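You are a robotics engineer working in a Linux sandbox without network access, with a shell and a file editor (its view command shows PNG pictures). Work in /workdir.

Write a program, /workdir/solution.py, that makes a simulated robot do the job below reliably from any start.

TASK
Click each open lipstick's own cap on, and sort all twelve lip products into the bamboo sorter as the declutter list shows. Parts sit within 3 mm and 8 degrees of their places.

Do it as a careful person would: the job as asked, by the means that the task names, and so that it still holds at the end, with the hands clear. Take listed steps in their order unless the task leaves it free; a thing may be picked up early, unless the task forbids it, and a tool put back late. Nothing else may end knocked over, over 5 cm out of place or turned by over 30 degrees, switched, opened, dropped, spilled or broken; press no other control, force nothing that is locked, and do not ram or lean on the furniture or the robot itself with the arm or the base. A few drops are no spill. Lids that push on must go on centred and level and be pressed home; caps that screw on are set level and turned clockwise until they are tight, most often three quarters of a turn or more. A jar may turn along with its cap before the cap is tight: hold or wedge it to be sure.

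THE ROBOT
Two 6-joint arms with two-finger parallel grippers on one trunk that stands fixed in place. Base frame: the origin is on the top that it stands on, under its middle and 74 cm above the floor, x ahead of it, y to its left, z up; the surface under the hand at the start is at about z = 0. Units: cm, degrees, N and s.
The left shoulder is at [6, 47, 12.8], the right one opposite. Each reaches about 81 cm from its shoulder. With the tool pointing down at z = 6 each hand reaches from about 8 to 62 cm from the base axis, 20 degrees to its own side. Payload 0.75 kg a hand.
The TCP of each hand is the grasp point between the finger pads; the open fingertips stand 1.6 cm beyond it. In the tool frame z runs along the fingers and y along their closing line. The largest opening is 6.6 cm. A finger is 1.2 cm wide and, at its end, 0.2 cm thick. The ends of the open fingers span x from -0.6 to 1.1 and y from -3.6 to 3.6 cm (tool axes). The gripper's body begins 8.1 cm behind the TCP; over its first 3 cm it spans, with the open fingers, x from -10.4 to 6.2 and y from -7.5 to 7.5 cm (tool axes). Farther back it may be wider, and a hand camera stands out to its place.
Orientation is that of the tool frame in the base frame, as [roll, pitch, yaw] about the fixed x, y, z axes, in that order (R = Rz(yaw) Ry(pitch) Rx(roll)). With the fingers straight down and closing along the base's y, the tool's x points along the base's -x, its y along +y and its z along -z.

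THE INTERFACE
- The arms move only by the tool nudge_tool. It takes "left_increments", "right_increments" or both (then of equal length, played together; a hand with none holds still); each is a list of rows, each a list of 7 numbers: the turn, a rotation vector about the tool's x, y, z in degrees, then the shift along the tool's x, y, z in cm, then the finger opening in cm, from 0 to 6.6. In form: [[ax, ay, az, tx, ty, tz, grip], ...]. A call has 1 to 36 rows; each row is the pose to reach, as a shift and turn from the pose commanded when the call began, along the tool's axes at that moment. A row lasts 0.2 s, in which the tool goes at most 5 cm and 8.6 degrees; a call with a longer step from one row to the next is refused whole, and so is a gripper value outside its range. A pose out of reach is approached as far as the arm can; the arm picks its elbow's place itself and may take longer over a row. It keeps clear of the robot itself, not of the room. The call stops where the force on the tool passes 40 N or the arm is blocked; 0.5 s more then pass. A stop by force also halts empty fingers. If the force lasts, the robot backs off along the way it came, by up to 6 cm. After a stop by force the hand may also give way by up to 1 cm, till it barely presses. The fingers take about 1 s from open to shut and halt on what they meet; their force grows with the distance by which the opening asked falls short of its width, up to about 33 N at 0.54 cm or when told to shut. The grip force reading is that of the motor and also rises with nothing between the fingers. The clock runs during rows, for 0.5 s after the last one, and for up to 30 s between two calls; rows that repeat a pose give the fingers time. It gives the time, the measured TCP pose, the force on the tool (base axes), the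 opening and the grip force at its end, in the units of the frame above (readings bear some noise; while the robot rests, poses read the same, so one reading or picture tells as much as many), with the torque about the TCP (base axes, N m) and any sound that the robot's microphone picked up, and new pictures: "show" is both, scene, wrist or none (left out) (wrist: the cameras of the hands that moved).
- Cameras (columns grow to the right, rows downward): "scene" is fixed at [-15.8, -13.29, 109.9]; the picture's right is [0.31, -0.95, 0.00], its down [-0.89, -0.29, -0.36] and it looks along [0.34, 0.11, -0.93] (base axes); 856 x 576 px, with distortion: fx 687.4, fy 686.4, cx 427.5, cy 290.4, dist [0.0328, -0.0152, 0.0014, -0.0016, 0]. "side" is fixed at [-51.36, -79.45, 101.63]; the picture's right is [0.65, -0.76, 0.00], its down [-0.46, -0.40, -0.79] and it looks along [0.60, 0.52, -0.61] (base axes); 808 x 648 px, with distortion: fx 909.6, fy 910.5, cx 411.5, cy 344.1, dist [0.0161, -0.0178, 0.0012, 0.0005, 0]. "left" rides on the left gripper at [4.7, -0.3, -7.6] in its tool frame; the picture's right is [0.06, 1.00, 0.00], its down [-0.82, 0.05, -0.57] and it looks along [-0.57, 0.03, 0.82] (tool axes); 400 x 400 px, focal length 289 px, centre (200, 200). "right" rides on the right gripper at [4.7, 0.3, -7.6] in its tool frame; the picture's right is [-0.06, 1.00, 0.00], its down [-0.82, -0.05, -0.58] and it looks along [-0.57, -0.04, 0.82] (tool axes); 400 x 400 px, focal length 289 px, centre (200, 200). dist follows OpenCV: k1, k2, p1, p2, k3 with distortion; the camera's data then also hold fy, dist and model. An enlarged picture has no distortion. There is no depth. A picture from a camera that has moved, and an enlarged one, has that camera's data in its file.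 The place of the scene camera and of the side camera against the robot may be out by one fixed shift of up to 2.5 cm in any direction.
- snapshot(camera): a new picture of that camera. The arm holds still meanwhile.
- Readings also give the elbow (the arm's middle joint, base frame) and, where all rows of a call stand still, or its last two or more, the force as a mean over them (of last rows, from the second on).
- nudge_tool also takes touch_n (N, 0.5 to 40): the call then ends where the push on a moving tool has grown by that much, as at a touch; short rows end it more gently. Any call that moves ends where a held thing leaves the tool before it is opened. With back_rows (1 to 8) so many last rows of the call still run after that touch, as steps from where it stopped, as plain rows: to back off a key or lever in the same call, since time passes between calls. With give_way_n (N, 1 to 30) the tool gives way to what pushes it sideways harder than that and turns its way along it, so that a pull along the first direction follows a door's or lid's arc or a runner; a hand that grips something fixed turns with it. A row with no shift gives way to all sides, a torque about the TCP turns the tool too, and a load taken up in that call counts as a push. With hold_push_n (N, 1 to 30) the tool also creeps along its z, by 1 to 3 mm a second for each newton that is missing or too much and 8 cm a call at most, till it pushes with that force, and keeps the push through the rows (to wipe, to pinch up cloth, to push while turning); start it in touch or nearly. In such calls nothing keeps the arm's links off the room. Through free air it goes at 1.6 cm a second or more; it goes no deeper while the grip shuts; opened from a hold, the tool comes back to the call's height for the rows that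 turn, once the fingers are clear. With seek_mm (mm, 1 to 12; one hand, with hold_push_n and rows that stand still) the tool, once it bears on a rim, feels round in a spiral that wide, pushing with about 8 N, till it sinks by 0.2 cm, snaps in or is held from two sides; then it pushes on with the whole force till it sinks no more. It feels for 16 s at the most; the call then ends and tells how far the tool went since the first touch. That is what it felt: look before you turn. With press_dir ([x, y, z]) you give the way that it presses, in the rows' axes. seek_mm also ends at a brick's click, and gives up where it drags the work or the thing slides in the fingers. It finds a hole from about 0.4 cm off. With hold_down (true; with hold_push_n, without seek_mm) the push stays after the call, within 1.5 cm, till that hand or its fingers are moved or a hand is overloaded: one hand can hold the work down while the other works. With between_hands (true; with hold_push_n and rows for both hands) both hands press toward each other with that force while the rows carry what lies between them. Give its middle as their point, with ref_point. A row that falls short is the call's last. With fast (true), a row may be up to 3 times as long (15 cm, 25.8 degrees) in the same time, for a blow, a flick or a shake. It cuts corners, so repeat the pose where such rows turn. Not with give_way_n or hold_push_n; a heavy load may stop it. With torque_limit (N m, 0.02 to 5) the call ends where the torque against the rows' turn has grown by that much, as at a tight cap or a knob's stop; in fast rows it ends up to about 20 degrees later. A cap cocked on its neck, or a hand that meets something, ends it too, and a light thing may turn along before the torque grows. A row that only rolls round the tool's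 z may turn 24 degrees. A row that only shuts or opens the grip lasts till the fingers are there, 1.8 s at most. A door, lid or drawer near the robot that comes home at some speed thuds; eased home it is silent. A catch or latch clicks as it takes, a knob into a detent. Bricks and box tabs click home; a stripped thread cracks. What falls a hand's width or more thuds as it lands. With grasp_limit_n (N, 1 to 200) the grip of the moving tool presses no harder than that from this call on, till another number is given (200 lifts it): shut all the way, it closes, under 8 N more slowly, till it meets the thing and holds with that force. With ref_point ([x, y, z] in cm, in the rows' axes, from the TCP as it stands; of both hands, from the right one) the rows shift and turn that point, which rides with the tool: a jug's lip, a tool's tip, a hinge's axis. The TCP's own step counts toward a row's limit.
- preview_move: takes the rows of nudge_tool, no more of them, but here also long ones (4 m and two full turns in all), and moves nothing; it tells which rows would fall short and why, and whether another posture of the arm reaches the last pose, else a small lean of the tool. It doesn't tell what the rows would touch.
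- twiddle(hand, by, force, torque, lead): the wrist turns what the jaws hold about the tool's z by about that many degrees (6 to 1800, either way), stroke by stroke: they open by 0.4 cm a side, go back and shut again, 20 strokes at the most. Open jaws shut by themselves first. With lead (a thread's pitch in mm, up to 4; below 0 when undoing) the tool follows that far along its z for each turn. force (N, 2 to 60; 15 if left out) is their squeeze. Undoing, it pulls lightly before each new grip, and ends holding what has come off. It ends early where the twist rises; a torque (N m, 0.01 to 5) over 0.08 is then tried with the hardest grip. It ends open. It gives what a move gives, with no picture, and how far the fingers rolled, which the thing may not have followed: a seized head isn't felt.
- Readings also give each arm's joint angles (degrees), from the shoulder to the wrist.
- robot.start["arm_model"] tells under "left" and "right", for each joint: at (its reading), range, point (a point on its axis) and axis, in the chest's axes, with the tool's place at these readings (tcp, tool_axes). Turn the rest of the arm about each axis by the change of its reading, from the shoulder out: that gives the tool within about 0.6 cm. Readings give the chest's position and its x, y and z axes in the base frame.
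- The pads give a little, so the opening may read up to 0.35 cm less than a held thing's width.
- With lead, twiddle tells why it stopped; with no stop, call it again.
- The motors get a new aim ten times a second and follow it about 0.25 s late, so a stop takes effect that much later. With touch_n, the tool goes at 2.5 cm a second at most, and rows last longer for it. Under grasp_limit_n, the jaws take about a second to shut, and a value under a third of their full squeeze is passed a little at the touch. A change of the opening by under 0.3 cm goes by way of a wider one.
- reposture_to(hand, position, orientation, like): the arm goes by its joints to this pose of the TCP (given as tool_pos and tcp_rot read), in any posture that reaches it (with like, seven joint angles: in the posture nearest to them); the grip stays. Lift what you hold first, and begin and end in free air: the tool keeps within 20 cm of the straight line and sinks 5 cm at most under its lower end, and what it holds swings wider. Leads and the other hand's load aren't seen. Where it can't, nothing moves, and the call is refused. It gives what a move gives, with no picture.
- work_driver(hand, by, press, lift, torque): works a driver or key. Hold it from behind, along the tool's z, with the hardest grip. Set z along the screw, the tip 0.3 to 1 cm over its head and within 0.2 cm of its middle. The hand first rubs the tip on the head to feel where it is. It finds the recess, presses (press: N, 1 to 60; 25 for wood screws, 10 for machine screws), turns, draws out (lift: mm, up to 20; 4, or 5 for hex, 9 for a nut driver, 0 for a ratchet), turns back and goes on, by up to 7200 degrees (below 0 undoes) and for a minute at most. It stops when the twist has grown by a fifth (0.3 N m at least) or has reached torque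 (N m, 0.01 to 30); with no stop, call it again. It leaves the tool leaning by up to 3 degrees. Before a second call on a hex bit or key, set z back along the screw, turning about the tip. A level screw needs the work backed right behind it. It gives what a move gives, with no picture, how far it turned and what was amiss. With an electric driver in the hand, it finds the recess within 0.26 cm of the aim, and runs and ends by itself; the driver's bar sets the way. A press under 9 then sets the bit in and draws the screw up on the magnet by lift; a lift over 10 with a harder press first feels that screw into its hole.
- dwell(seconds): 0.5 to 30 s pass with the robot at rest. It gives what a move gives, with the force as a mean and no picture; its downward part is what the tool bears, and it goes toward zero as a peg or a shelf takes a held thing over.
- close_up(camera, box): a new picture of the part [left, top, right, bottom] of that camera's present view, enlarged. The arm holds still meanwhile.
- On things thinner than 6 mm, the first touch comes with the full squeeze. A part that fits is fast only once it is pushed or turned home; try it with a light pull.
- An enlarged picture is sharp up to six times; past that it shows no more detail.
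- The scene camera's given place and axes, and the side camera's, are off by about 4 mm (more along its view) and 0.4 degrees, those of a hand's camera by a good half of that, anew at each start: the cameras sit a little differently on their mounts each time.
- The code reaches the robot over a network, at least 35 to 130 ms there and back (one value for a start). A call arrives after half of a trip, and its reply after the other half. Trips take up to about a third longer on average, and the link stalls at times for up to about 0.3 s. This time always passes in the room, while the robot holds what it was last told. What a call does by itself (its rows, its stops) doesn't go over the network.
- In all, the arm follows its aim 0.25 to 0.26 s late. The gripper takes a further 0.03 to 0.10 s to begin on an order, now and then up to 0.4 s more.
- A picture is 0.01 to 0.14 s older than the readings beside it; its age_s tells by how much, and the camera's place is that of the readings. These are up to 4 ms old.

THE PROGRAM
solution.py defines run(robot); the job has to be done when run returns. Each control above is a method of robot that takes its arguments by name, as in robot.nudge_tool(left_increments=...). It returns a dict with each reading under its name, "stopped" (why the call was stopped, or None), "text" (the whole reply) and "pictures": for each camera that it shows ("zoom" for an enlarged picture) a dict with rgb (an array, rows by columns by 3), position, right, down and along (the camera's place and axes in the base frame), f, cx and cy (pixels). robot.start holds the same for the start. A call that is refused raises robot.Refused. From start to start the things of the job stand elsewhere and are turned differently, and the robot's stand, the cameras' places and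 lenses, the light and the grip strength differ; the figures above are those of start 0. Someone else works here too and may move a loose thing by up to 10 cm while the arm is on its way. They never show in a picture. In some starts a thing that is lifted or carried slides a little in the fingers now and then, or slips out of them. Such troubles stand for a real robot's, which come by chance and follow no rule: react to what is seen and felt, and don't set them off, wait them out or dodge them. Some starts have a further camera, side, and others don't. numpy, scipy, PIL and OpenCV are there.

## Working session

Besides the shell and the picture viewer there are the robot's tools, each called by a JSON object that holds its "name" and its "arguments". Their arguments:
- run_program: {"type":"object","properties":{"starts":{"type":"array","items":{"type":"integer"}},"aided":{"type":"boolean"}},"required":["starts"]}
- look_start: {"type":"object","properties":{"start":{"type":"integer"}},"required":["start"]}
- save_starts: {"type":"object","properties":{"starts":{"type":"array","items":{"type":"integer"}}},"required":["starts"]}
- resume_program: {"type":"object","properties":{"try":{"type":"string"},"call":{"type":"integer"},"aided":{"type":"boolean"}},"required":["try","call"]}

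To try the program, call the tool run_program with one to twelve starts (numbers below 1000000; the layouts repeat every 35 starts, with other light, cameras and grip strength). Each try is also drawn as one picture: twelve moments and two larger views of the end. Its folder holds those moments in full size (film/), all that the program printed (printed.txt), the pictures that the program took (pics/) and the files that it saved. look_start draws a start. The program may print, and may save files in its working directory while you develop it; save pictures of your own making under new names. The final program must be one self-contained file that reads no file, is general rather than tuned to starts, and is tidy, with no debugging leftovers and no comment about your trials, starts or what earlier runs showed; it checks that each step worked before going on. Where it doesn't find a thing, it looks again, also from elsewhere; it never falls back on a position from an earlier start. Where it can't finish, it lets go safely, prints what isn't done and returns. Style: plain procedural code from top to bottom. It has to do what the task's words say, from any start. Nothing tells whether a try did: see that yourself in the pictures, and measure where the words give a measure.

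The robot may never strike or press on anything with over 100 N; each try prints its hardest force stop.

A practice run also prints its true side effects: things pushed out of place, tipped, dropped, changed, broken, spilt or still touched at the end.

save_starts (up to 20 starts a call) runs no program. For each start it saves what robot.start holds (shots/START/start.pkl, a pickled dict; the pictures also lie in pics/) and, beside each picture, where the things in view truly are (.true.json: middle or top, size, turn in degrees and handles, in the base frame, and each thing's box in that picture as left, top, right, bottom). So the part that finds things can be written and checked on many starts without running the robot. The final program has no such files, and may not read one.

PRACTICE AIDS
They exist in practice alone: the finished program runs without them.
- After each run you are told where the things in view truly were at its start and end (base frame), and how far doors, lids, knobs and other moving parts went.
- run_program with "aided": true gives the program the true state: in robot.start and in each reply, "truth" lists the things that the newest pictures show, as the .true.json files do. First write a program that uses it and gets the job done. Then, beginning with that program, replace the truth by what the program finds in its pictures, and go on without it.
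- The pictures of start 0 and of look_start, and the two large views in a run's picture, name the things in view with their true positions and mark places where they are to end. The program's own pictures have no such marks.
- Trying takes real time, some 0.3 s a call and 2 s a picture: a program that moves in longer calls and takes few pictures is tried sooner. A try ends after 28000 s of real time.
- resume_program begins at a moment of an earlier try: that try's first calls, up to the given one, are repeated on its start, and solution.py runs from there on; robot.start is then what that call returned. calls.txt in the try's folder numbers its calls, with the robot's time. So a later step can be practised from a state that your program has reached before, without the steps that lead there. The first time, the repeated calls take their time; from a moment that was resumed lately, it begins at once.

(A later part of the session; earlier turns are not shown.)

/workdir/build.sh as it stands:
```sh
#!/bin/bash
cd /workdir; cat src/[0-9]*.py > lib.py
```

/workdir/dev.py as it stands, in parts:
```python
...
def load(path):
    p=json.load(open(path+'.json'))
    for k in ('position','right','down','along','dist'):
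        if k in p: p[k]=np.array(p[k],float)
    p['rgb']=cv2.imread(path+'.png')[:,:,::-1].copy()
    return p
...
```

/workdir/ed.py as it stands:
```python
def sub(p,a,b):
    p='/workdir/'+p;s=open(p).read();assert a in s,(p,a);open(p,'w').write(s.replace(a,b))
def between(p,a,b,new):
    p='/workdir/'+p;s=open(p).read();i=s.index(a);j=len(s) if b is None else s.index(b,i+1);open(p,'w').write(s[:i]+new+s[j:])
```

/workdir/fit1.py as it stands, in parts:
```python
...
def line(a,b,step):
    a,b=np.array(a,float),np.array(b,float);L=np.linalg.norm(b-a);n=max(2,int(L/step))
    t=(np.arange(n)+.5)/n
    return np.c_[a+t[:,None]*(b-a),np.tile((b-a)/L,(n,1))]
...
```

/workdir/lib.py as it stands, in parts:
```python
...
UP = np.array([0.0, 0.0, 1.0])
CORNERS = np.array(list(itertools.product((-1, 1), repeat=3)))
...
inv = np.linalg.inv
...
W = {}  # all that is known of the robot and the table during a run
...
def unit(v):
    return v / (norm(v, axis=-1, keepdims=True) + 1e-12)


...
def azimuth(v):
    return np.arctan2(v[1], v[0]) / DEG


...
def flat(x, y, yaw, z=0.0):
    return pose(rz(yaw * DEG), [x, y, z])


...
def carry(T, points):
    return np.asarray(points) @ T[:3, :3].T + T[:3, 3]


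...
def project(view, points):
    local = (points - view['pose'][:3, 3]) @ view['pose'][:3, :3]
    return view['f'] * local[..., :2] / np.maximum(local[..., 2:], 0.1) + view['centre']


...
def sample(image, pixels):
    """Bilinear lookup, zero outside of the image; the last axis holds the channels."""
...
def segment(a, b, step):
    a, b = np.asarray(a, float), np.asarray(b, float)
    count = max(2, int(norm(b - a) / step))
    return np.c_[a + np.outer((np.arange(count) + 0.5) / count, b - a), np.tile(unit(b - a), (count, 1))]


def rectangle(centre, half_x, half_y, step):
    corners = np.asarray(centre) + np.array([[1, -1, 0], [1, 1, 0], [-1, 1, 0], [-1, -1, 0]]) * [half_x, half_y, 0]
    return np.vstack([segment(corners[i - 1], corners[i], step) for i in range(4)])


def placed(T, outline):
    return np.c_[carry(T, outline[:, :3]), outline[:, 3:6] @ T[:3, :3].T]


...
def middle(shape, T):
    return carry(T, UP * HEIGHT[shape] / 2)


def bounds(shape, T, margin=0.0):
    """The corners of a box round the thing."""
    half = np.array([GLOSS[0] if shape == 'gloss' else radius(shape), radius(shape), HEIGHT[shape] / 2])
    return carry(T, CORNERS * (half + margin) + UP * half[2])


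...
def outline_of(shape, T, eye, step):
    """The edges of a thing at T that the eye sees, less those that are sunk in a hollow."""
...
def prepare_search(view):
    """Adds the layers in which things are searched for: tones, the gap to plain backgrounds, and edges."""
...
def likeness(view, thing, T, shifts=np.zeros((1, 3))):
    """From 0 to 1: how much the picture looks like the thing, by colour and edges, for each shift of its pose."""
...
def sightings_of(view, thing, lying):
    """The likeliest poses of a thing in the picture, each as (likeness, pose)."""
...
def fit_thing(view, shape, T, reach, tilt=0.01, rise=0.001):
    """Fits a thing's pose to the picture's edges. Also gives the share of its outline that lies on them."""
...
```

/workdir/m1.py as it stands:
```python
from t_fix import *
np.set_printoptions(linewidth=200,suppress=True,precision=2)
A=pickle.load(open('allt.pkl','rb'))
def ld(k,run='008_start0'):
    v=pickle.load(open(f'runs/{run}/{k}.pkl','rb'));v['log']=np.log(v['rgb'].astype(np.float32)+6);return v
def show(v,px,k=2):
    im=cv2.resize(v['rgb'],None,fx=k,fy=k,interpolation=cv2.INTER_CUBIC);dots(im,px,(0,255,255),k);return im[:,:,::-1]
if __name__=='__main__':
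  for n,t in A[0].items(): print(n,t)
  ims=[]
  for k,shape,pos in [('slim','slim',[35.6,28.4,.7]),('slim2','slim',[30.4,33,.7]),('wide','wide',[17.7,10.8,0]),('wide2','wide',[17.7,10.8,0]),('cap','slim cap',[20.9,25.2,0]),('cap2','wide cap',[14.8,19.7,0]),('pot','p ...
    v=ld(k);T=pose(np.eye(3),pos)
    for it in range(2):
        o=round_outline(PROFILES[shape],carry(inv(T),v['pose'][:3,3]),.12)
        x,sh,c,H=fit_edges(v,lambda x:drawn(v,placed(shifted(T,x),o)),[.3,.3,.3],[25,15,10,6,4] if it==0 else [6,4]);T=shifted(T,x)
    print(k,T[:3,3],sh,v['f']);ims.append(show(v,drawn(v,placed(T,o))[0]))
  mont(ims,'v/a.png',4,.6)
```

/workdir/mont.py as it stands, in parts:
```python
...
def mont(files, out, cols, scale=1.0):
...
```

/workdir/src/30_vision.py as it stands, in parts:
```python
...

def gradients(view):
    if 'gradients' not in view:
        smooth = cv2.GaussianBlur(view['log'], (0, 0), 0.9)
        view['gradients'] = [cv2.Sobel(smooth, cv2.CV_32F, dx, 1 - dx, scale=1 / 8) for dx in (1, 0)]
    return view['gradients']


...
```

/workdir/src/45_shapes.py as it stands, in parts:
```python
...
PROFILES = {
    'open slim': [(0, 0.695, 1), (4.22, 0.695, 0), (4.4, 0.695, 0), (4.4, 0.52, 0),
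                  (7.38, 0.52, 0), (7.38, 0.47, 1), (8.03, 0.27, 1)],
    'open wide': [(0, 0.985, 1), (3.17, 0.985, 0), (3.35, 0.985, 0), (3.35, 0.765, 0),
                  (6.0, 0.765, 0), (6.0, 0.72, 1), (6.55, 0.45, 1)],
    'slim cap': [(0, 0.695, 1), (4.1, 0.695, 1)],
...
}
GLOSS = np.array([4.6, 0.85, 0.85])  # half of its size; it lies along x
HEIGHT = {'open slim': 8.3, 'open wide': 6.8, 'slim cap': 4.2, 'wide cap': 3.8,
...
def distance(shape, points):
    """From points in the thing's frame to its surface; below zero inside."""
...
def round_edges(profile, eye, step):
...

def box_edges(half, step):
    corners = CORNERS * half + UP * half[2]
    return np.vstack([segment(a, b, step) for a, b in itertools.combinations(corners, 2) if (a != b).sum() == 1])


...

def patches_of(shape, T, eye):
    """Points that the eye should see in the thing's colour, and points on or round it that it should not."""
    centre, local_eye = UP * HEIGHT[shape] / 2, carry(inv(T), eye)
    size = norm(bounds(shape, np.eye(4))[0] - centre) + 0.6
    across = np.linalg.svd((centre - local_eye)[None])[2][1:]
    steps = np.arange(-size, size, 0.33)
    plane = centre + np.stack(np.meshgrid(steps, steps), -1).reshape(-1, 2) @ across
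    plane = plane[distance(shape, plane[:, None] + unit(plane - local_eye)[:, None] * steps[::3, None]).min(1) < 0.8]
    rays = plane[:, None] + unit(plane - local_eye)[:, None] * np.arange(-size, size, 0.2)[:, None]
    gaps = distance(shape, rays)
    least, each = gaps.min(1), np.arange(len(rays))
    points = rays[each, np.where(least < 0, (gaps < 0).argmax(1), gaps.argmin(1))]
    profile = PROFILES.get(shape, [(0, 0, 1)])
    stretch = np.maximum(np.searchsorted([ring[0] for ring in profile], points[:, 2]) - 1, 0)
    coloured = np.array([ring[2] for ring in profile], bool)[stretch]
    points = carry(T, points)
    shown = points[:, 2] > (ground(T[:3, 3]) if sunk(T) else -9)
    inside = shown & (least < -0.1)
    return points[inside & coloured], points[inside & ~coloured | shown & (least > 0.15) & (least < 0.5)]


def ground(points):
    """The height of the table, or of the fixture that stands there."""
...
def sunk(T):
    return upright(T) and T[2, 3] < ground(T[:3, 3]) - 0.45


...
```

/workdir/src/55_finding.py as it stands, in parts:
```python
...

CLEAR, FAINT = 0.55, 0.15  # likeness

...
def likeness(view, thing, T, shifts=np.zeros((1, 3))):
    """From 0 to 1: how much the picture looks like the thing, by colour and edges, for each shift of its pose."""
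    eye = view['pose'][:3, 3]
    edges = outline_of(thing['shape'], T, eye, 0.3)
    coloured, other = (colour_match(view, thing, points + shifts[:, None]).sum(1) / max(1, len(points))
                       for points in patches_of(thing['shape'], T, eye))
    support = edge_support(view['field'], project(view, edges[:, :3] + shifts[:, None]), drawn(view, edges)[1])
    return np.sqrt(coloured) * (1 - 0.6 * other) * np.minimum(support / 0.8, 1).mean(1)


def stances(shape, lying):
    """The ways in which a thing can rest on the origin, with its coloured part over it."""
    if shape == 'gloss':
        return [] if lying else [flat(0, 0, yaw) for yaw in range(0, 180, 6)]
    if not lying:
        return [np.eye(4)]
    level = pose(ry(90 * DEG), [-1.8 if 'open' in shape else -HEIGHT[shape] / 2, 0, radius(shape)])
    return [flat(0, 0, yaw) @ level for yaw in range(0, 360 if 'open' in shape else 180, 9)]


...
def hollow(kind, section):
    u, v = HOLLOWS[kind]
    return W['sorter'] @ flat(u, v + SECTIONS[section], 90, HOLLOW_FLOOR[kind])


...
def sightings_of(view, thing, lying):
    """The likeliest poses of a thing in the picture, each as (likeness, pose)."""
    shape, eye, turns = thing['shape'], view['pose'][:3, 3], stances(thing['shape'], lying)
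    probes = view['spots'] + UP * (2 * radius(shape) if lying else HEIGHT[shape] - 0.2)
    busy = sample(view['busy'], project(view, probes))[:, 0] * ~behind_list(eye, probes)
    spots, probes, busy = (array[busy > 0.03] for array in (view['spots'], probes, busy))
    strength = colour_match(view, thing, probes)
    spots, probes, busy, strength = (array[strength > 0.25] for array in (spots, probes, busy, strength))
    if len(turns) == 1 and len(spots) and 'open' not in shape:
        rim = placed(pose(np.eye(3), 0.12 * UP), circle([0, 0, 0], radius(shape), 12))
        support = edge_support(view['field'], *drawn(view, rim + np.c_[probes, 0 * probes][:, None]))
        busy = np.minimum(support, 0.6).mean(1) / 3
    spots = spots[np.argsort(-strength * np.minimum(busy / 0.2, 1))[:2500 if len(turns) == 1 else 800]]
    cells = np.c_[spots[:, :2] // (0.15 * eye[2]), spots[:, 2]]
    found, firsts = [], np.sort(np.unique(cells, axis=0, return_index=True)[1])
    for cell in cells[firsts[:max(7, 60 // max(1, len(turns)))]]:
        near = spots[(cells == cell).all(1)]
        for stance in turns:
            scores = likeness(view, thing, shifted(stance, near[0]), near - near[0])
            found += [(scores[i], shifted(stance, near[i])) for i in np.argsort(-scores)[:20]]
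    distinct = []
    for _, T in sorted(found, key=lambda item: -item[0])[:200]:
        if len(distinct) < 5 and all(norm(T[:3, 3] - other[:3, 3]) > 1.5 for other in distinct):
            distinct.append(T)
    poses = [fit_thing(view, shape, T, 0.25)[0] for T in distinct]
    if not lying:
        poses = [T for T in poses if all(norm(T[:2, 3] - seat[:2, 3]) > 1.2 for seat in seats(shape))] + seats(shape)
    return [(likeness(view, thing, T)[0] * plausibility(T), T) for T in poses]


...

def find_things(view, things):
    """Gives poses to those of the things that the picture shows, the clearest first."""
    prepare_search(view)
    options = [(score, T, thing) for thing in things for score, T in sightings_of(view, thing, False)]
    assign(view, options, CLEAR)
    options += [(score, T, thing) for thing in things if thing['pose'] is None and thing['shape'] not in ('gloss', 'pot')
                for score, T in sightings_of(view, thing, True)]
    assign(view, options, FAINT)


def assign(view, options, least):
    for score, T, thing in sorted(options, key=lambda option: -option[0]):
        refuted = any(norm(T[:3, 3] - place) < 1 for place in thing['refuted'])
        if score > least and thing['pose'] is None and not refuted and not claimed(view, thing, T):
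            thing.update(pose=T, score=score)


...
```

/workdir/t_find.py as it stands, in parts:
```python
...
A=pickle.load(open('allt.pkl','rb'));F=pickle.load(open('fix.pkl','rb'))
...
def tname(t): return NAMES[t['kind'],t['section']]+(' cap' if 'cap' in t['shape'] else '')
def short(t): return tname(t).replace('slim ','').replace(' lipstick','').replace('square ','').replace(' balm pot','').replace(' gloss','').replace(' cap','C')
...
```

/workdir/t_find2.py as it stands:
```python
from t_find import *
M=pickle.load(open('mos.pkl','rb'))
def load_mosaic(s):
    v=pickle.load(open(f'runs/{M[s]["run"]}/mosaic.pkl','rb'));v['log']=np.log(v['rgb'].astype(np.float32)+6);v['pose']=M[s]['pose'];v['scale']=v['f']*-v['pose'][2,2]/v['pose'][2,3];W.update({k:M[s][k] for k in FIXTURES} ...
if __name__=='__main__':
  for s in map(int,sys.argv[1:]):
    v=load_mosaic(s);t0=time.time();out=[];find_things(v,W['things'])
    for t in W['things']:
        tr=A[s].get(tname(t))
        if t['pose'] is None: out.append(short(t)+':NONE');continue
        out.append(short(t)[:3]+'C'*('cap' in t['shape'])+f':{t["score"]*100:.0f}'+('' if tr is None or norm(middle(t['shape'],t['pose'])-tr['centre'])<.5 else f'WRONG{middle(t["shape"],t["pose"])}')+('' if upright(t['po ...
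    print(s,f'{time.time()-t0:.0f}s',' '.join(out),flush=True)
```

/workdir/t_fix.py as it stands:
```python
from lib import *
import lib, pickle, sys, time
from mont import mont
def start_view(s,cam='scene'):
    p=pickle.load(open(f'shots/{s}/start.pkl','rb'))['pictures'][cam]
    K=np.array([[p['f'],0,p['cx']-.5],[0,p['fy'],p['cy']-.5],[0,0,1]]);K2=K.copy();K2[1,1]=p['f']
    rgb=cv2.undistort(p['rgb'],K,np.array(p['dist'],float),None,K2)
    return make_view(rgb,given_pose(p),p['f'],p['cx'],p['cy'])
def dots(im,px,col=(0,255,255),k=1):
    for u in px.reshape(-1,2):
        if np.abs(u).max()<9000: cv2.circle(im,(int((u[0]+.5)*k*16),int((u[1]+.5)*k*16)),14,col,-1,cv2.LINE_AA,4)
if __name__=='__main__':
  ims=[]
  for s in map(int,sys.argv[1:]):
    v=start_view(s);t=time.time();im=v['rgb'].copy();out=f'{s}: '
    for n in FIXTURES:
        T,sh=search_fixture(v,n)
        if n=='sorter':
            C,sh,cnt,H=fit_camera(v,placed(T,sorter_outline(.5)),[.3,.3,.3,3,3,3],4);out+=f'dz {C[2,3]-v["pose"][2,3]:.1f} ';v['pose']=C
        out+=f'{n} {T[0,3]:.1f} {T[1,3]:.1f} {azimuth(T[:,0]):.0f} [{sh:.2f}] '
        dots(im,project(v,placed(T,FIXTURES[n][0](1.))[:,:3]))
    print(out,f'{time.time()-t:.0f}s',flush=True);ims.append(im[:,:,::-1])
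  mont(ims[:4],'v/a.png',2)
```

```bash
cd /workdir; export OMP_NUM_THREADS=1 OPENBLAS_NUM_THREADS=1; cat > t5.py <<'E'
from t_find2 import *
for s in (33,34):
    v=load_mosaic(s);prepare_search(v);t=[t for t in W['things'] if short(t)=='sandC'][0];tr=A[s][tname(t)]
    print(s,tr['centre'],W['sorter'][:3,3],[(round(sc,2),T[:3,3].round(1)) for sc,T in sightings_of(v,t,False)[:6]])
    T=flat(*tr['centre'][:2],0);T=fit_thing(v,'slim cap',T,.25)[0];print(T[:3,3],likeness(v,t,T))
    g=np.stack(np.meshgrid(np.arange(-.75,.8,.25),np.arange(-.75,.8,.25),0),-1).reshape(-1,3)
    print(likeness(v,t,flat(*tr['centre'][:2],0),g).reshape(7,7))
    c=project(v,middle('slim cap',T));im=v['rgb'].copy();dots(im,project(v,outline_of('slim cap',T,v['pose'][:3,3],.3)[:,:3]))
    cv2.imwrite(f'v/s{s}.png',cv2.resize(cv2.getRectSubPix(im,(200,200),tuple(c)),None,fx=3,fy=3)[:,:,::-1])
mont(['v/s33.png','v/s34.png'],'v/a.png',2)
E
python3 t5.py
```

```text
33 [23.9, 17.7, 2.1] [34.36 -1.82  0.  ] [(np.float64(0.29), array([20.5, 40.8,  0. ])), (np.float64(0.15), array([27.3, -6.3,  3. ])), (np.float64(0.24), array([ 23. , -57.7,   0. ])), (np.float64(0.22), array([ 12.6, -14.2,  -0. ])), (np.float64(0.26), array([25.5, -2.8, -0. ])), (np.float64(0.04), array([40., 14.,  1.]))]
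[23.88 17.66  0.  ] [0.34]
[[ 0.11  0.06  0.02  0.13  0.05  0.03  0.06]
 [ 0.09  0.07  0.05  0.2   0.1   0.06  0.06]
 [ 0.09  0.08  0.1   0.26  0.13  0.07  0.05]
 [ 0.1   0.09  0.15  0.33  0.14  0.08  0.06]
 [ 0.11  0.08  0.1   0.22  0.07  0.06  0.08]
 [ 0.11  0.07  0.09  0.15  0.02  0.04  0.07]
 [ 0.09  0.03  0.07  0.09 -0.03  0.01  0.06]]
34 [20.4, 8.6, 2.1] [34.34 -1.76  0.  ] [(np.float64(0.21), array([ 30.7, -16.2,   3. ])), (np.float64(0.35), array([ 29.9, -42.1,   0.4])), (np.float64(0.18), array([31. , 15.2,  3. ])), (np.float64(0.06), array([39.9, 14. ,  1. ])), (np.float64(0.07), array([39.9,  1.2,  1. ])), (np.float64(0.07), array([ 39.9, -11.6,   1. ]))]
[20.36  8.54 -0.  ] [0.25]
[[ 0.1   0.08 -0.01 -0.04 -0.07 -0.1  -0.03]
 [ 0.02  0.11  0.06 -0.   -0.08 -0.12 -0.09]
 [-0.05  0.07  0.22  0.11 -0.03 -0.11 -0.15]
 [-0.06 -0.02  0.21  0.24  0.07 -0.04 -0.14]
 [-0.09 -0.07  0.07  0.19  0.15  0.07 -0.04]
 [-0.09 -0.1  -0.03  0.13  0.21  0.18  0.04]
 [-0.05 -0.11 -0.11  0.04  0.22  0.26  0.17]]
```

View /workdir/v/a.png

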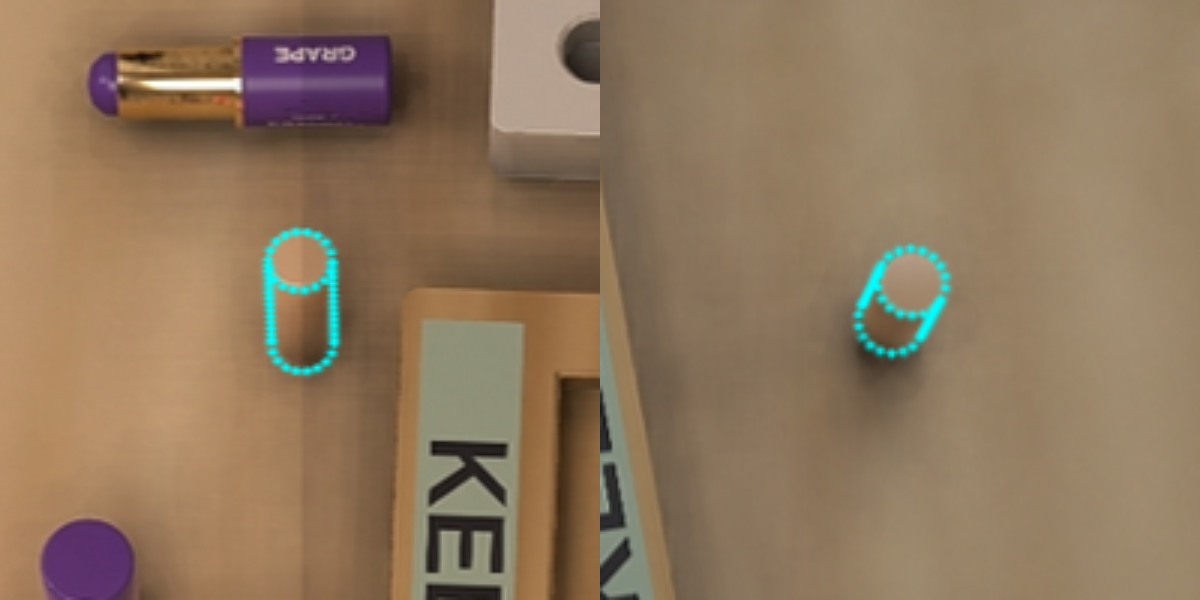

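```bash
cd /workdir; export OMP_NUM_THREADS=1 OPENBLAS_NUM_THREADS=1; python3 - <<'E'
from ed import *
sub('src/55_finding.py',"np.minimum(support / 0.8, 1).mean(1)","(0.6 * np.tanh(support / 0.2) + 0.4 * np.minimum(support / 0.8, 1)).mean(1)")
sub('src/55_finding.py',"busy = np.minimum(support, 0.6).mean(1) / 3","busy = np.tanh(support / 0.2).mean(1) / 5")
sub('src/55_finding.py',"key=lambda item: -item[0])[:200]:","key=lambda item: -item[0])[:600]:")
between('src/55_finding.py','def find_things','def assign','''def find_things(view, things):
    """Gives poses to those of the things that the picture shows, the clearest first."""
    prepare_search(view)
    for stage, least in (((False,), CLEAR), ((False, True), FAINT)):
        for thing in W['things']:
            if thing['pose'] is not None:
                paint(view['busy'], project(view, bounds(thing['shape'], thing['pose'], -0.1)), 0)
        assign(view, [(score, T, thing) for thing in things if thing['pose'] is None for lying in stage
                      if stances(thing['shape'], lying) for score, T in sightings_of(view, thing, lying)], least)


''')
sub('src/55_finding.py',"""    if not lying:
        return [np.eye(4)]
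""","""    if not lying or shape == 'pot':
        return [] if lying else [np.eye(4)]
""")
sub('src/30_vision.py','def gradients(view)','''def paint(image, pixels, value):
    cv2.fillConvexPoly(image, cv2.convexHull(np.clip(pixels, -9000, 9000).astype(np.int32)), value)


def gradients(view)''')
E
./build.sh; (python3 t_find2.py 0 4 7 11 15 > /tmp/a.txt & python3 t_find2.py 24 27 33 34 > /tmp/b.txt; wait); cat /tmp/a.txt /tmp/b.txt
```

```text
0 36s win:70 winC:79 tof:69 tofC:77 lem:97 aqu:87 san:43 sanC:54 mag:79 magC:89 blu:93 rub:73 tan:77 tanC:89 gra:76 graC:83 lim:95 amb:72
4 30s win:67 winC:78 tof:68 tofC:81 lem:98 aqu:68 san:48 sanC:46 mag:79 magC:90 blu:96 rub:76 tan:70 tanC:83 gra:67 graC:87 lim:97 amb:70
7 39s win:53 winC:78 tof:66 tofC:83 lem:87 aqu:82 san:44 sanC:48 mag:36 magC:72 blu:95 rub:79 tan:71 tanC:74 gra:59 graC:74 lim:86 amb:74
11 31s win:73 winC:76 tof:69 tofC:81 lem:84 aqu:77 san:49 sanC:52 mag:53L magC:85 blu:98 rub:69 tan:75 tanC:92 gra:49L graC:86 lim:96 amb:66
15 30s win:54 winC:80 tof:19WRONG[23.02  3.19  6.4 ] tofC:88 lem:95 aqu:73 san:50 sanC:54 mag:73 magC:88 blu:97 rub:75 tan:50 tanC:85 gra:67 graC:81 lim:93 amb:71
24 36s win:75 winC:79 tof:68 tofC:80 lem:96 aqu:83 san:41 sanC:44 mag:73L magC:87 blu:96 rub:71 tan:80 tanC:93 gra:66 graC:81 lim:93 amb:67
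27 29s win:66 winC:74 tof:61 tofC:78 lem:95 aqu:68 san:43 sanC:48 mag:82 magC:92 blu:95 rub:68 tan:69 tanC:84 gra:80 graC:84 lim:93 amb:61
33 33s win:70 winC:78 tof:63 tofC:80 lem:87 aqu:79 san:43 sanC:44 mag:70 magC:91 blu:99 rub:71 tan:74 tanC:92 gra:47L graC:77 lim:94 amb:70
34 31s win:71 winC:79 tof:69 tofC:78 lem:93 aqu:76 san:65 sanC:38 mag:68 magC:93 blu:93 rub:72 tan:65 tanC:74L gra:55 graC:92 lim:94 amb:50WRONG[ 29.56 -40.31   1.25]
```

```bash
cd /workdir; python3 - <<'E'
from m1 import *
ims=[ld(k)['rgb'][:,:,::-1] for k in ('gloss','gloss2','slot','g1','g2','front')]
from t_find2 import *
for s,n in ((34,'square amber gloss'),(24,'square aqua gloss')):
    v=load_mosaic(s);c=project(v,np.array(A[s][n]['centre']));ims.append(cv2.resize(cv2.getRectSubPix(v['rgb'],(180,180),tuple(c)),(400,400))[:,:,::-1]);print(A[s][n])
mont(ims,'v/a.png',4,1.2)
E
```

```text
{'name': 'square amber gloss', 'centre': [29.6, -41.2, 1.3], 'size': [9.2, 1.7, 1.7], 'yaw': 98.0, 'tilt': 0, 'foot_top_z': [0.4, 2.1]}
{'name': 'square aqua gloss', 'centre': [21.8, -42.2, 0.9], 'size': [9.2, 1.7, 1.7], 'yaw': -76.0, 'tilt': 0, 'foot_top_z': [0.0, 1.7]}
```

View /workdir/v/a.png

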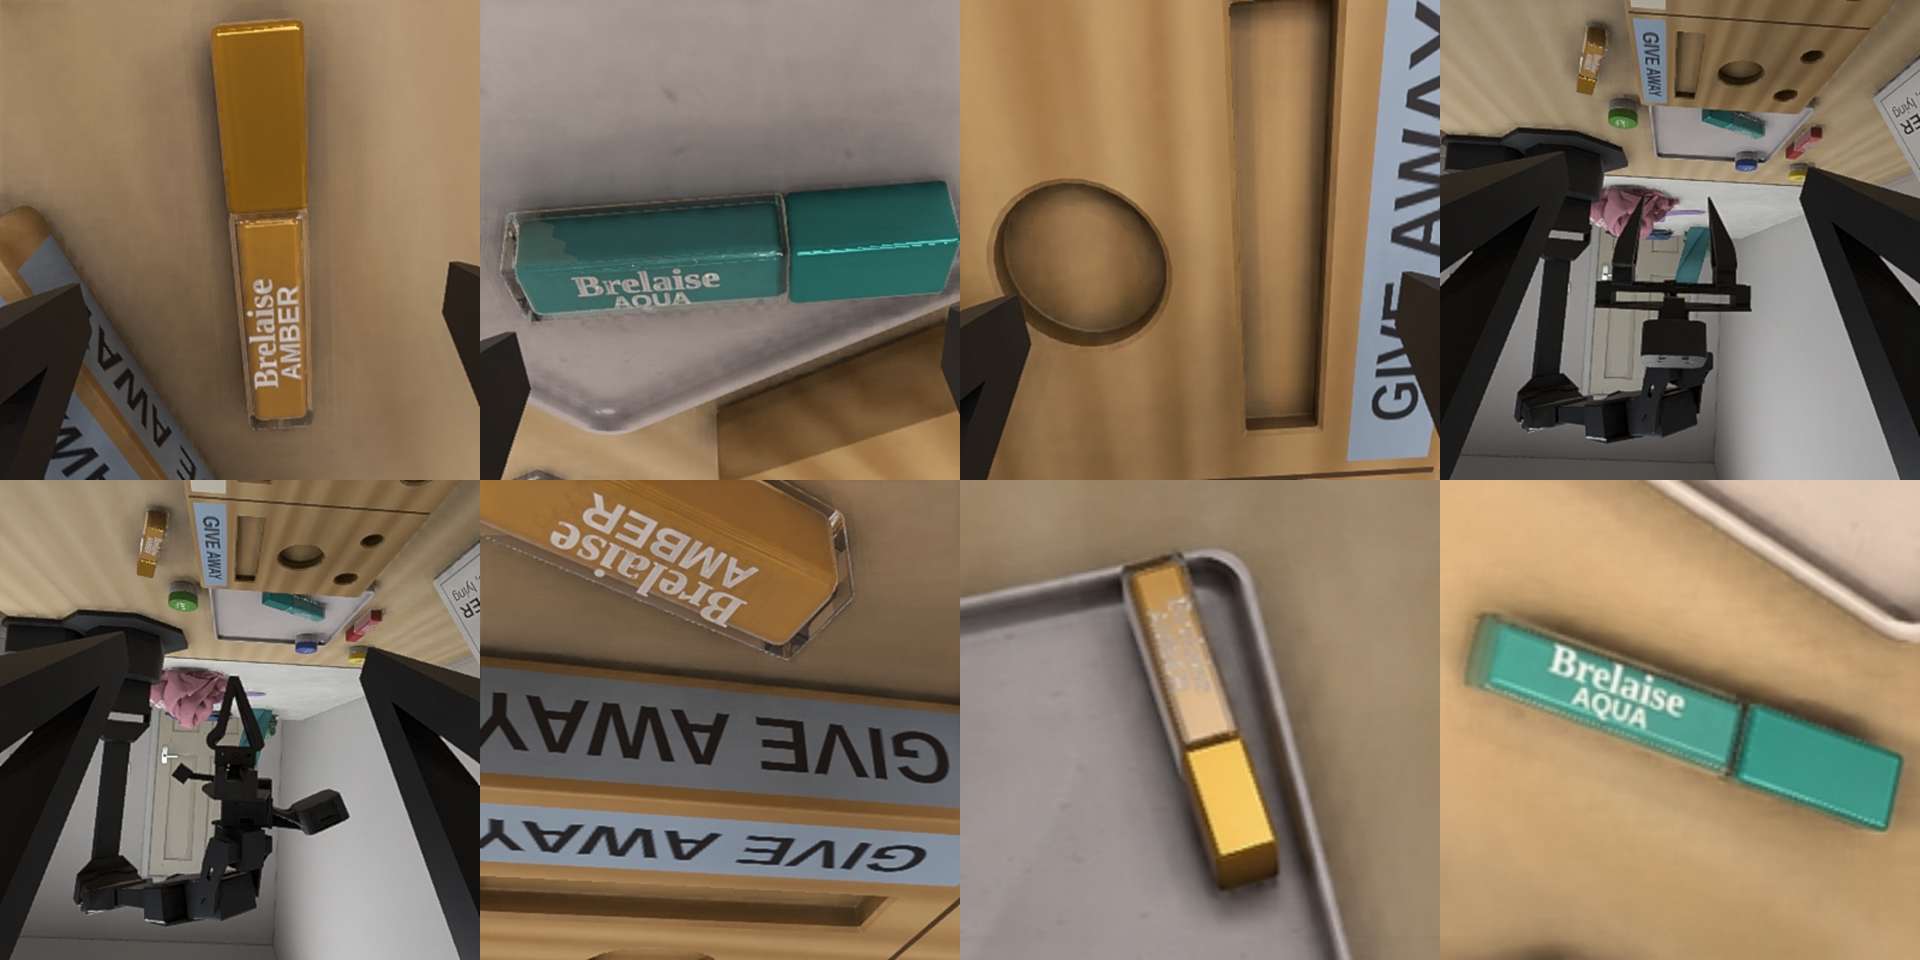

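```bash
cd /workdir; cat > t5.py <<'E'
from m1 import *
Wk=pickle.load(open('runs/008_start0/W.pkl','rb'));W.update({k:Wk[k] for k in FIXTURES})
ims=[]
for k,n in (('gloss','square amber gloss'),('gloss2','square aqua gloss')):
    v=ld(k);t=A[0][n];print(t)
    T=flat(*t['centre'][:2],t['yaw'],t['foot_top_z'][0]);T,sh=fit_thing(v,'gloss',T,.3);print(T[:3,3],azimuth(T[:,0]),sh)
    s=100;P=np.stack(np.meshgrid(np.arange(-5.2,5.2,1/s),np.arange(-1.5,1.5,1/s),1.7),-1)[:,:,0]
    im=sample(v['rgb'],project(v,carry(T,P))).copy()
    for u in np.arange(-5,5.1,.2): cv2.line(im,(int((u+5.2)*s),0),(int((u+5.2)*s),20+20*(round(u*5)%5==0)),(0,255,0))
    for u in (-.85,0,.85): cv2.line(im,(0,int((u+1.5)*s)),(30,int((u+1.5)*s)),(0,255,0));cv2.line(im,(1010,int((u+1.5)*s)),(1040,int((u+1.5)*s)),(0,255,0))
    ims.append(im[:,:,::-1])
v=ld('slot');T=Wk['sorter']@flat(-3.8,-12.8,90)
P=np.stack(np.meshgrid(np.arange(-5.2,5.2,1/s),np.arange(-1.5,1.5,1/s),3),-1)[:,:,0]
im=sample(v['rgb'],project(v,carry(T,P))).copy()
for u in np.arange(-5,5.1,.2): cv2.line(im,(int((u+5.2)*s),0),(int((u+5.2)*s),20+20*(round(u*5)%5==0)),(0,255,0))
ims.append(im[:,:,::-1]);print(carry(inv(T),v['pose'][:3,3]))
mont(ims,'v/a.png',1,1.5)
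E
python3 t5.py
```

```text
{'name': 'square amber gloss', 'centre': [16.5, -18.1, 0.9], 'size': [9.2, 1.7, 1.7], 'yaw': -110.0, 'tilt': 0, 'foot_top_z': [0.0, 1.7]}
[ 16.41 -18.04  -0.  ] -109.59595551429646 0.6556291390728477
{'name': 'square aqua gloss', 'centre': [32.2, -28.2, 1.3], 'size': [9.2, 1.7, 1.7], 'yaw': 148.0, 'tilt': 0, 'foot_top_z': [0.4, 2.1]}
[ 32.03 -28.18   0.4 ] 149.09181477809344 0.6394230769230769
[-4.89 -1.28 15.43]
```

View /workdir/v/a.png

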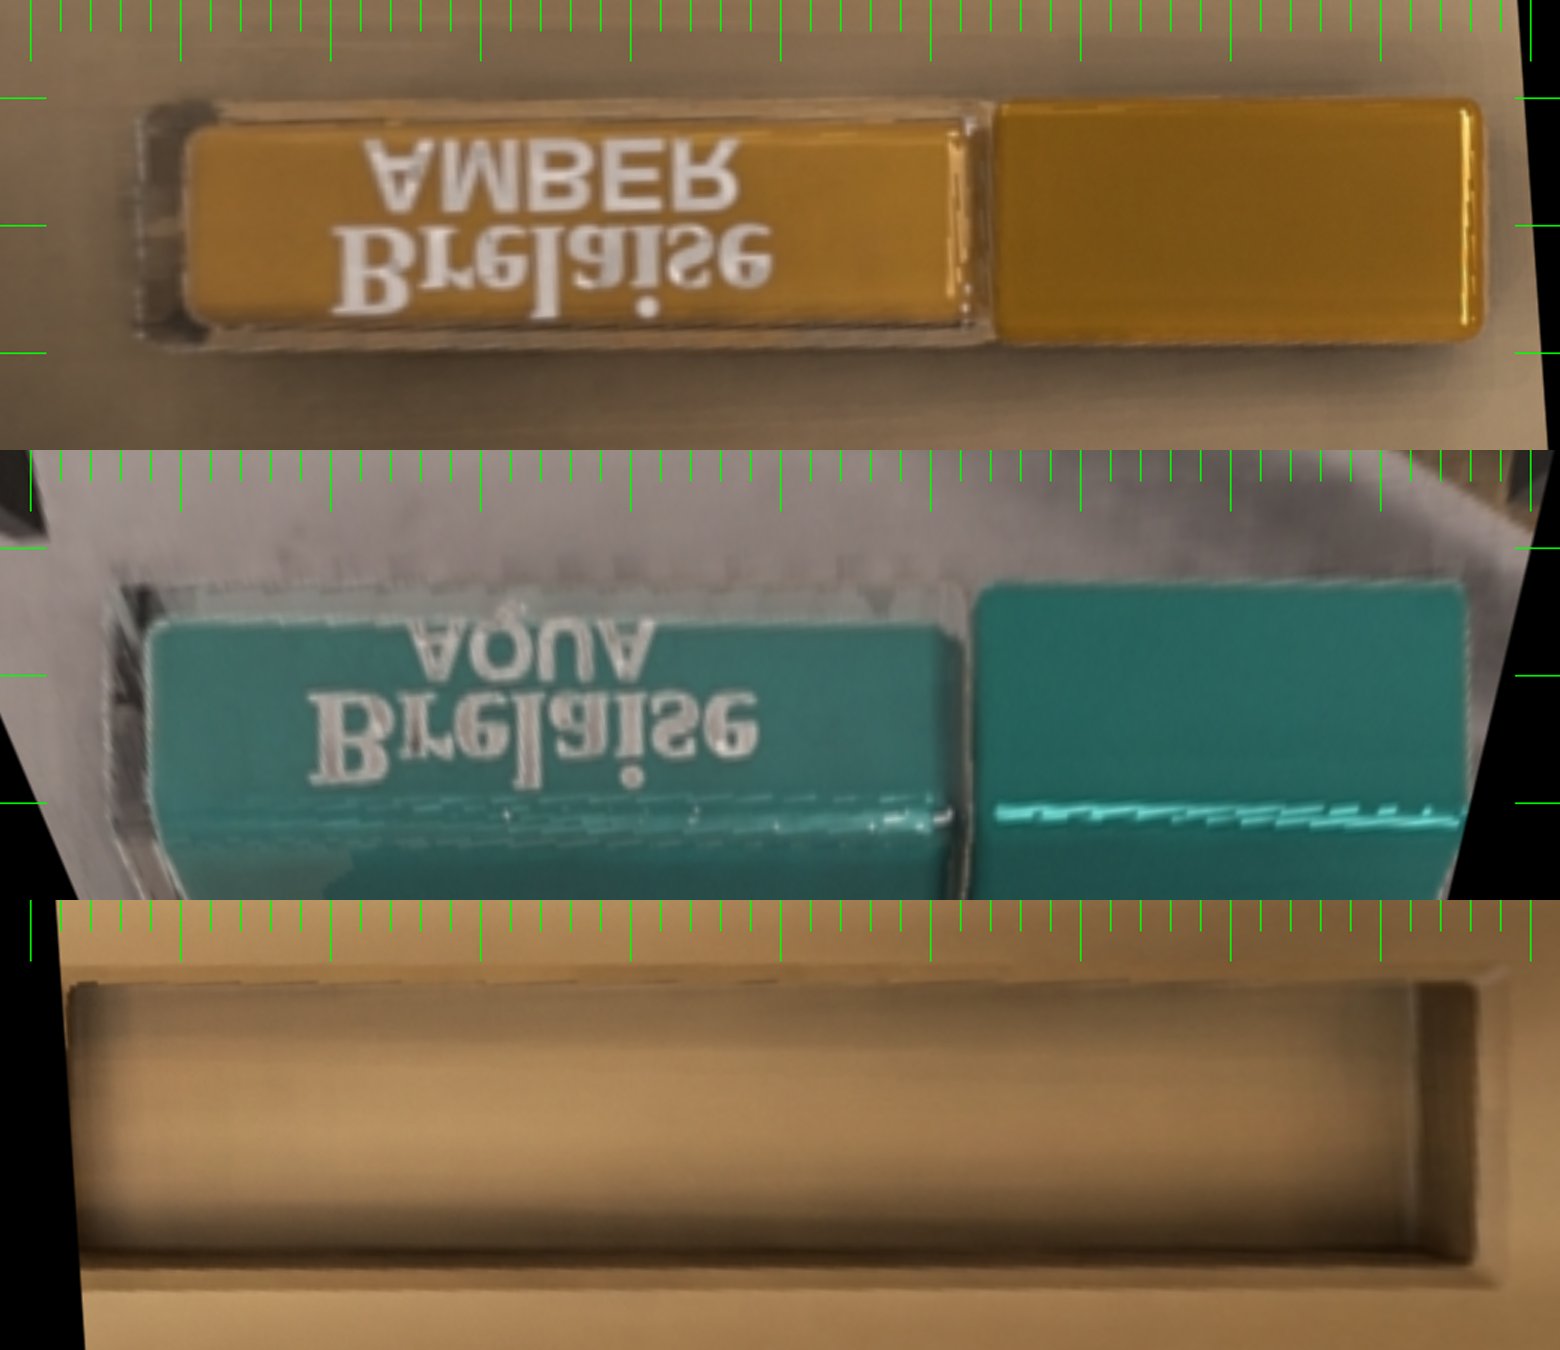

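```bash
cd /workdir; export OMP_NUM_THREADS=1 OPENBLAS_NUM_THREADS=1; python3 - <<'E'
from ed import *
sub('src/45_shapes.py',"GLOSS = np.array([4.6, 0.85, 0.85])  # half of its size; it lies along x","GLOSS = np.array([4.56, 0.82, 0.82])  # half of its size; it lies along x, cap first")
between('src/45_shapes.py','def box_edges','def patches_of','''def gloss_edges(step):
    corners = CORNERS * GLOSS + UP * GLOSS[2]
    joint = corners[4:] * [0, 1, 1] + [1.25, 0, 0]
    return np.vstack([segment(a, b, step if a[0] == b[0] else 2 * step) for group in (corners, joint)
                      for a, b in itertools.combinations(group, 2) if (a != b).sum() == 1])


def outline_of(shape, T, eye, step):
    """The edges of a thing at T that the eye sees, less those that are sunk in a hollow."""
    local_eye = carry(inv(T), eye)
    edges = gloss_edges(step) if shape == 'gloss' else round_edges(PROFILES[shape], local_eye, step)
    rays = edges[:, None, :3] + unit(local_eye - edges[:, None, :3]) * np.geomspace(0.08, 10, 24)[:, None]
    edges = edges[distance(shape, rays).min(1) > -0.012]
    if shape == 'gloss':  # the liquid shows through its clear body
        edges = np.vstack([edges, rectangle([-1.62, 0, 1.48], 2.65, 0.67, 1.5 * step)])
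    edges = placed(T, edges)
    return edges[edges[:, 2] > ground(T[:3, 3]) - 0.3] if sunk(T) else edges


''')
sub('src/55_finding.py',"[flat(0, 0, yaw) for yaw in range(0, 180, 6)]","[flat(0, 0, yaw) for yaw in range(0, 360, 6)]")
sub('src/55_finding.py',"cells[firsts[:max(7, 60 // max(1, len(turns)))]]","cells[firsts[:max(5, 60 // len(turns))]]")
sub('src/55_finding.py',"CLEAR, FAINT = 0.55, 0.15","CLEAR, FAINT = 0.6, 0.3")
E
./build.sh; (python3 t_find2.py 0 4 7 11 15 > /tmp/a.txt & python3 t_find2.py 24 27 33 34 > /tmp/b.txt; wait); cat /tmp/a.txt /tmp/b.txt; python3 t5.py; python3 - <<'E'
import pickle,numpy as np
A=pickle.load(open('/workdir/allt.pkl','rb'))
from collections import defaultdict
D=defaultdict(list)
for s in A:
    for n,t in A[s].items(): D[n].append(t['centre'])
for n in D:
    a=np.array(D[n]);print(f'{n:30s}',len(a),a.min(0),a.max(0))
E
```

```text
0 43s win:70 winC:79 tof:69 tofC:77 lem:97 aqu:86 san:43 sanC:54 mag:79 magC:89 blu:93 rub:71 tan:77 tanC:89 gra:76 graC:83 lim:95 amb:70
4 33s win:67 winC:78 tof:68 tofC:81 lem:98 aqu:69 san:48 sanC:46 mag:79 magC:90 blu:96 rub:71 tan:70 tanC:83 gra:67 graC:87 lim:97 amb:63
7 40s win:53 winC:78 tof:66 tofC:83 lem:87 aqu:78 san:44 sanC:48 mag:36 magC:72 blu:95 rub:76 tan:71 tanC:74 gra:59 graC:74 lim:86 amb:76
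11 35s win:73 winC:76 tof:69 tofC:81 lem:84 aqu:75 san:49 sanC:52 mag:53L magC:85 blu:98 rub:67 tan:75 tanC:92 gra:49L graC:86 lim:96 amb:70
15 31s win:54 winC:80 toffee:NONE tofC:88 lem:95 aqu:68 san:50 sanC:54 mag:73 magC:88 blu:97 rub:78 tan:50 tanC:85 gra:67 graC:81 lim:93 amb:70
24 45s win:75 winC:79 tof:68 tofC:80 lem:96 aqu:86 san:41 sanC:44 mag:73L magC:87 blu:96 rub:67 tan:80 tanC:93 gra:66 graC:81 lim:93 amb:64
27 33s win:66 winC:74 tof:61 tofC:78 lem:95 aqu:66 san:43 sanC:48 mag:82 magC:92 blu:95 rub:69 tan:69 tanC:84 gra:80 graC:84 lim:93 amb:61
33 33s win:70 winC:78 tof:63 tofC:80 lem:87 aqu:72 san:43 sanC:44 mag:70 magC:91 blu:99 rub:66 tan:74 tanC:92 gra:47L graC:77 lim:94 amb:72
34 35s win:71 winC:79 tof:69 tofC:78 lem:93 aqu:70 san:65 sanC:38 mag:68 magC:93 blu:93 rub:72 tan:65 tanC:74L gra:55 graC:92 lim:94 amb:44WRONG[ 29.48 -40.29   1.25]
{'name': 'square amber gloss', 'centre': [16.5, -18.1, 0.9], 'size': [9.2, 1.7, 1.7], 'yaw': -110.0, 'tilt': 0, 'foot_top_z': [0.0, 1.7]}
[ 16.4  -18.09  -0.  ] -110.31672698087829 0.5869565217391305
{'name': 'square aqua gloss', 'centre': [32.2, -28.2, 1.3], 'size': [9.2, 1.7, 1.7], 'yaw': 148.0, 'tilt': 0, 'foot_top_z': [0.4, 2.1]}
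[ 31.98 -28.19   0.4 ] 149.05780019871156 0.6290726817042607
[-4.89 -1.28 15.43]
slim wine lipstick             35 [29.8 26.6  4.8] [42.  38.4  4.8]
slim sand lipstick             35 [28.5 35.7  4.8] [42.4 47.6  4.8]
slim tangerine lipstick        35 [24.4 30.8  4.8] [36.9 43.   4.8]
toffee lipstick                35 [10.1  5.6  3.4] [58.3 54.3  3.4]
magenta lipstick               35 [10.2 -2.5  1. ] [59.7 50.8  3.4]
grape lipstick                 35 [ 7.5 -3.7  1. ] [58.3 48.7  3.4]
lemon balm pot                 35 [ 10.2 -55.6   1.2] [ 58.3 -14.    1.6]
blueberry balm pot             35 [  8.9 -54.6   1.2] [ 60.9 -14.2   1.6]
lime balm pot                  35 [  5.6 -55.9   1.2] [ 60.1 -14.2   1.6]
square aqua gloss              35 [  5.1 -55.2   0.9] [58.4  0.2  1.3]
square ruby gloss              35 [  6.9 -53.    0.9] [59.9  9.9  1.3]
square amber gloss             35 [  2.7 -53.4   0.9] [55.6  2.1  1.3]
slim wine lipstick cap         35 [14.2  5.1  2.1] [50.4 52.4  2.1]
slim sand lipstick cap         35 [16.4  4.4  2.1] [48.8 50.2  2.1]
slim tangerine lipstick cap    35 [14.1 -8.1  0.7] [49.4 52.3  2.1]
toffee lipstick cap            35 [14.8 -0.1  1.9] [50.4 52.5  1.9]
```

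```bash
cd /workdir; python3 - <<'E'
import pickle,numpy as np
np.set_printoptions(precision=1,suppress=True,linewidth=200)
F=pickle.load(open('fix.pkl','rb'))
for s in F:
    f=F[s];print(s,*[f'{k} {f[k][0,3]:.1f},{f[k][1,3]:.1f},{np.degrees(np.arctan2(f[k][1,0],f[k][0,0])):.0f}' for k in ('sorter','list','rack','tray')])
E
cat runs/008_start0/calls.txt | sed -n '1,6p;40,46p' | cut -c1-250; cat runs/009_start0/printed.txt | head -20 | cut -c1-300
```

```text
0 sorter 29.3,-1.9,-0 list 45.8,-0.8,1 rack 30.4,30.7,-0 tray 31.2,-33.3,0
1 sorter 34.3,3.1,-0 list 51.1,3.2,0 rack 35.4,35.6,0 tray 41.4,-24.3,-35
2 sorter 34.3,3.1,-0 list 51.5,-3.5,2 rack 35.4,35.7,-0 tray 35.7,-30.4,0
3 sorter 34.3,3.1,-0 list 45.7,3.5,2 rack 35.4,35.7,0 tray 35.6,-31.0,-1
4 sorter 34.3,3.1,-0 list 50.3,10.6,-2 rack 35.4,35.7,0 tray 35.8,-30.3,0
5 sorter 34.3,3.1,-0 list 51.2,2.0,-0 rack 35.4,35.7,0 tray 35.6,-31.0,-0
6 sorter 34.3,-1.8,0 list 52.0,-4.2,-0 rack 36.2,29.7,-5 tray 36.4,-34.6,-1
7 sorter 34.4,-2.0,-0 list 45.8,-1.4,-2 rack 35.4,30.6,-0 tray 35.8,-35.4,-0
8 sorter 34.3,3.1,-0 list 50.2,3.0,-3 rack 35.4,35.7,0 tray 35.7,-30.8,-2
9 sorter 34.3,3.2,0 list 50.1,-2.1,0 rack 35.4,35.7,-0 tray 35.6,-30.3,-0
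10 sorter 29.3,-1.9,0 list 45.9,-3.1,2 rack 29.9,30.6,-2 tray 30.8,-35.5,0
11 sorter 34.3,3.1,0 list 50.5,9.8,-4 rack 36.8,35.1,-3 tray 35.7,-30.5,0
12 sorter 29.3,-1.9,-0 list 44.1,-3.1,-1 rack 30.3,30.6,0 tray 30.9,-35.3,0
13 sorter 29.3,-1.9,-0 list 45.1,-6.8,-1 rack 30.4,30.7,-0 tray 31.5,-35.4,-2
14 sorter 34.3,3.1,0 list 50.3,1.5,0 rack 35.3,35.6,-0 tray 36.3,-28.8,0
15 sorter 29.3,-1.9,0 list 46.0,-0.8,3 rack 30.3,30.6,0 tray 30.8,-35.3,-0
16 sorter 34.3,3.1,0 list 51.5,5.7,0 rack 35.4,35.7,-0 tray 35.5,-30.7,3
17 sorter 34.3,3.1,-0 list 51.5,4.7,-3 rack 35.4,35.7,0 tray 35.4,-30.6,3
18 sorter 34.3,3.1,-0 list 51.2,7.2,-2 rack 35.4,34.8,-0 tray 36.8,-29.3,-0
19 sorter 34.4,3.2,-0 list 50.6,-3.9,-6 rack 35.4,35.7,0 tray 35.9,-30.4,0
20 sorter 29.3,-1.9,-0 list 45.7,-2.1,-1 rack 31.7,30.7,3 tray 31.4,-37.2,1
21 sorter 29.3,3.1,-0 list 46.2,5.9,2 rack 29.3,35.1,2 tray 30.6,-30.4,-0
22 sorter 34.3,3.1,0 list 51.2,3.5,1 rack 34.6,34.7,2 tray 38.2,-29.1,1
23 sorter 34.3,-1.8,0 list 52.2,-3.2,2 rack 35.4,30.8,0 tray 35.8,-35.5,0
24 sorter 34.4,-1.8,0 list 51.6,-1.4,4 rack 34.7,29.8,-9 tray 35.8,-35.8,-3
25 sorter 34.3,3.2,0 list 49.9,-3.1,1 rack 35.3,35.6,0 tray 35.8,-30.1,0
26 sorter 29.3,8.1,-0 list 47.7,8.7,-1 rack 30.4,40.7,-0 tray 30.8,-25.7,2
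27 sorter 24.3,3.2,-0 list 40.3,-8.0,7 rack 24.5,35.8,2 tray 25.4,-30.2,-0
28 sorter 34.3,3.1,0 list 50.9,-0.8,1 rack 35.4,35.7,-0 tray 35.8,-30.3,0
29 sorter 34.4,3.2,0 list 50.3,2.7,-1 rack 36.6,35.0,8 tray 35.9,-31.3,0
30 sorter 34.3,-1.9,-0 list 51.6,-0.2,2 rack 35.3,30.8,90 tray 35.7,-35.5,0
31 sorter 34.4,-1.8,0 list 52.2,-1.1,1 rack 35.4,30.6,-0 tray 35.5,-35.0,1
32 sorter 34.4,3.1,-0 list 50.7,2.0,-1 rack 33.7,35.3,-11 tray 35.7,-30.3,0
33 sorter 34.3,-1.9,-0 list 48.7,-3.3,-4 rack 35.4,30.7,0 tray 35.9,-34.2,-1
34 sorter 34.3,-1.5,0 list 50.7,-3.6,-2 rack 35.2,30.8,0 tray 36.9,-34.6,4
1 0.8 s reposture_to
2 1.6 s reposture_to
3 3.4 s nudge_tool
4 5.6 s nudge_tool
5 5.6 s close_up
6 15.5 s close_up
40 102.1 s nudge_tool
41 102.2 s snapshot
42 108.0 s nudge_tool
43 108.0 s snapshot
44 115.5 s nudge_tool
45 118.9 s nudge_tool
46 119.0 s close_up
```

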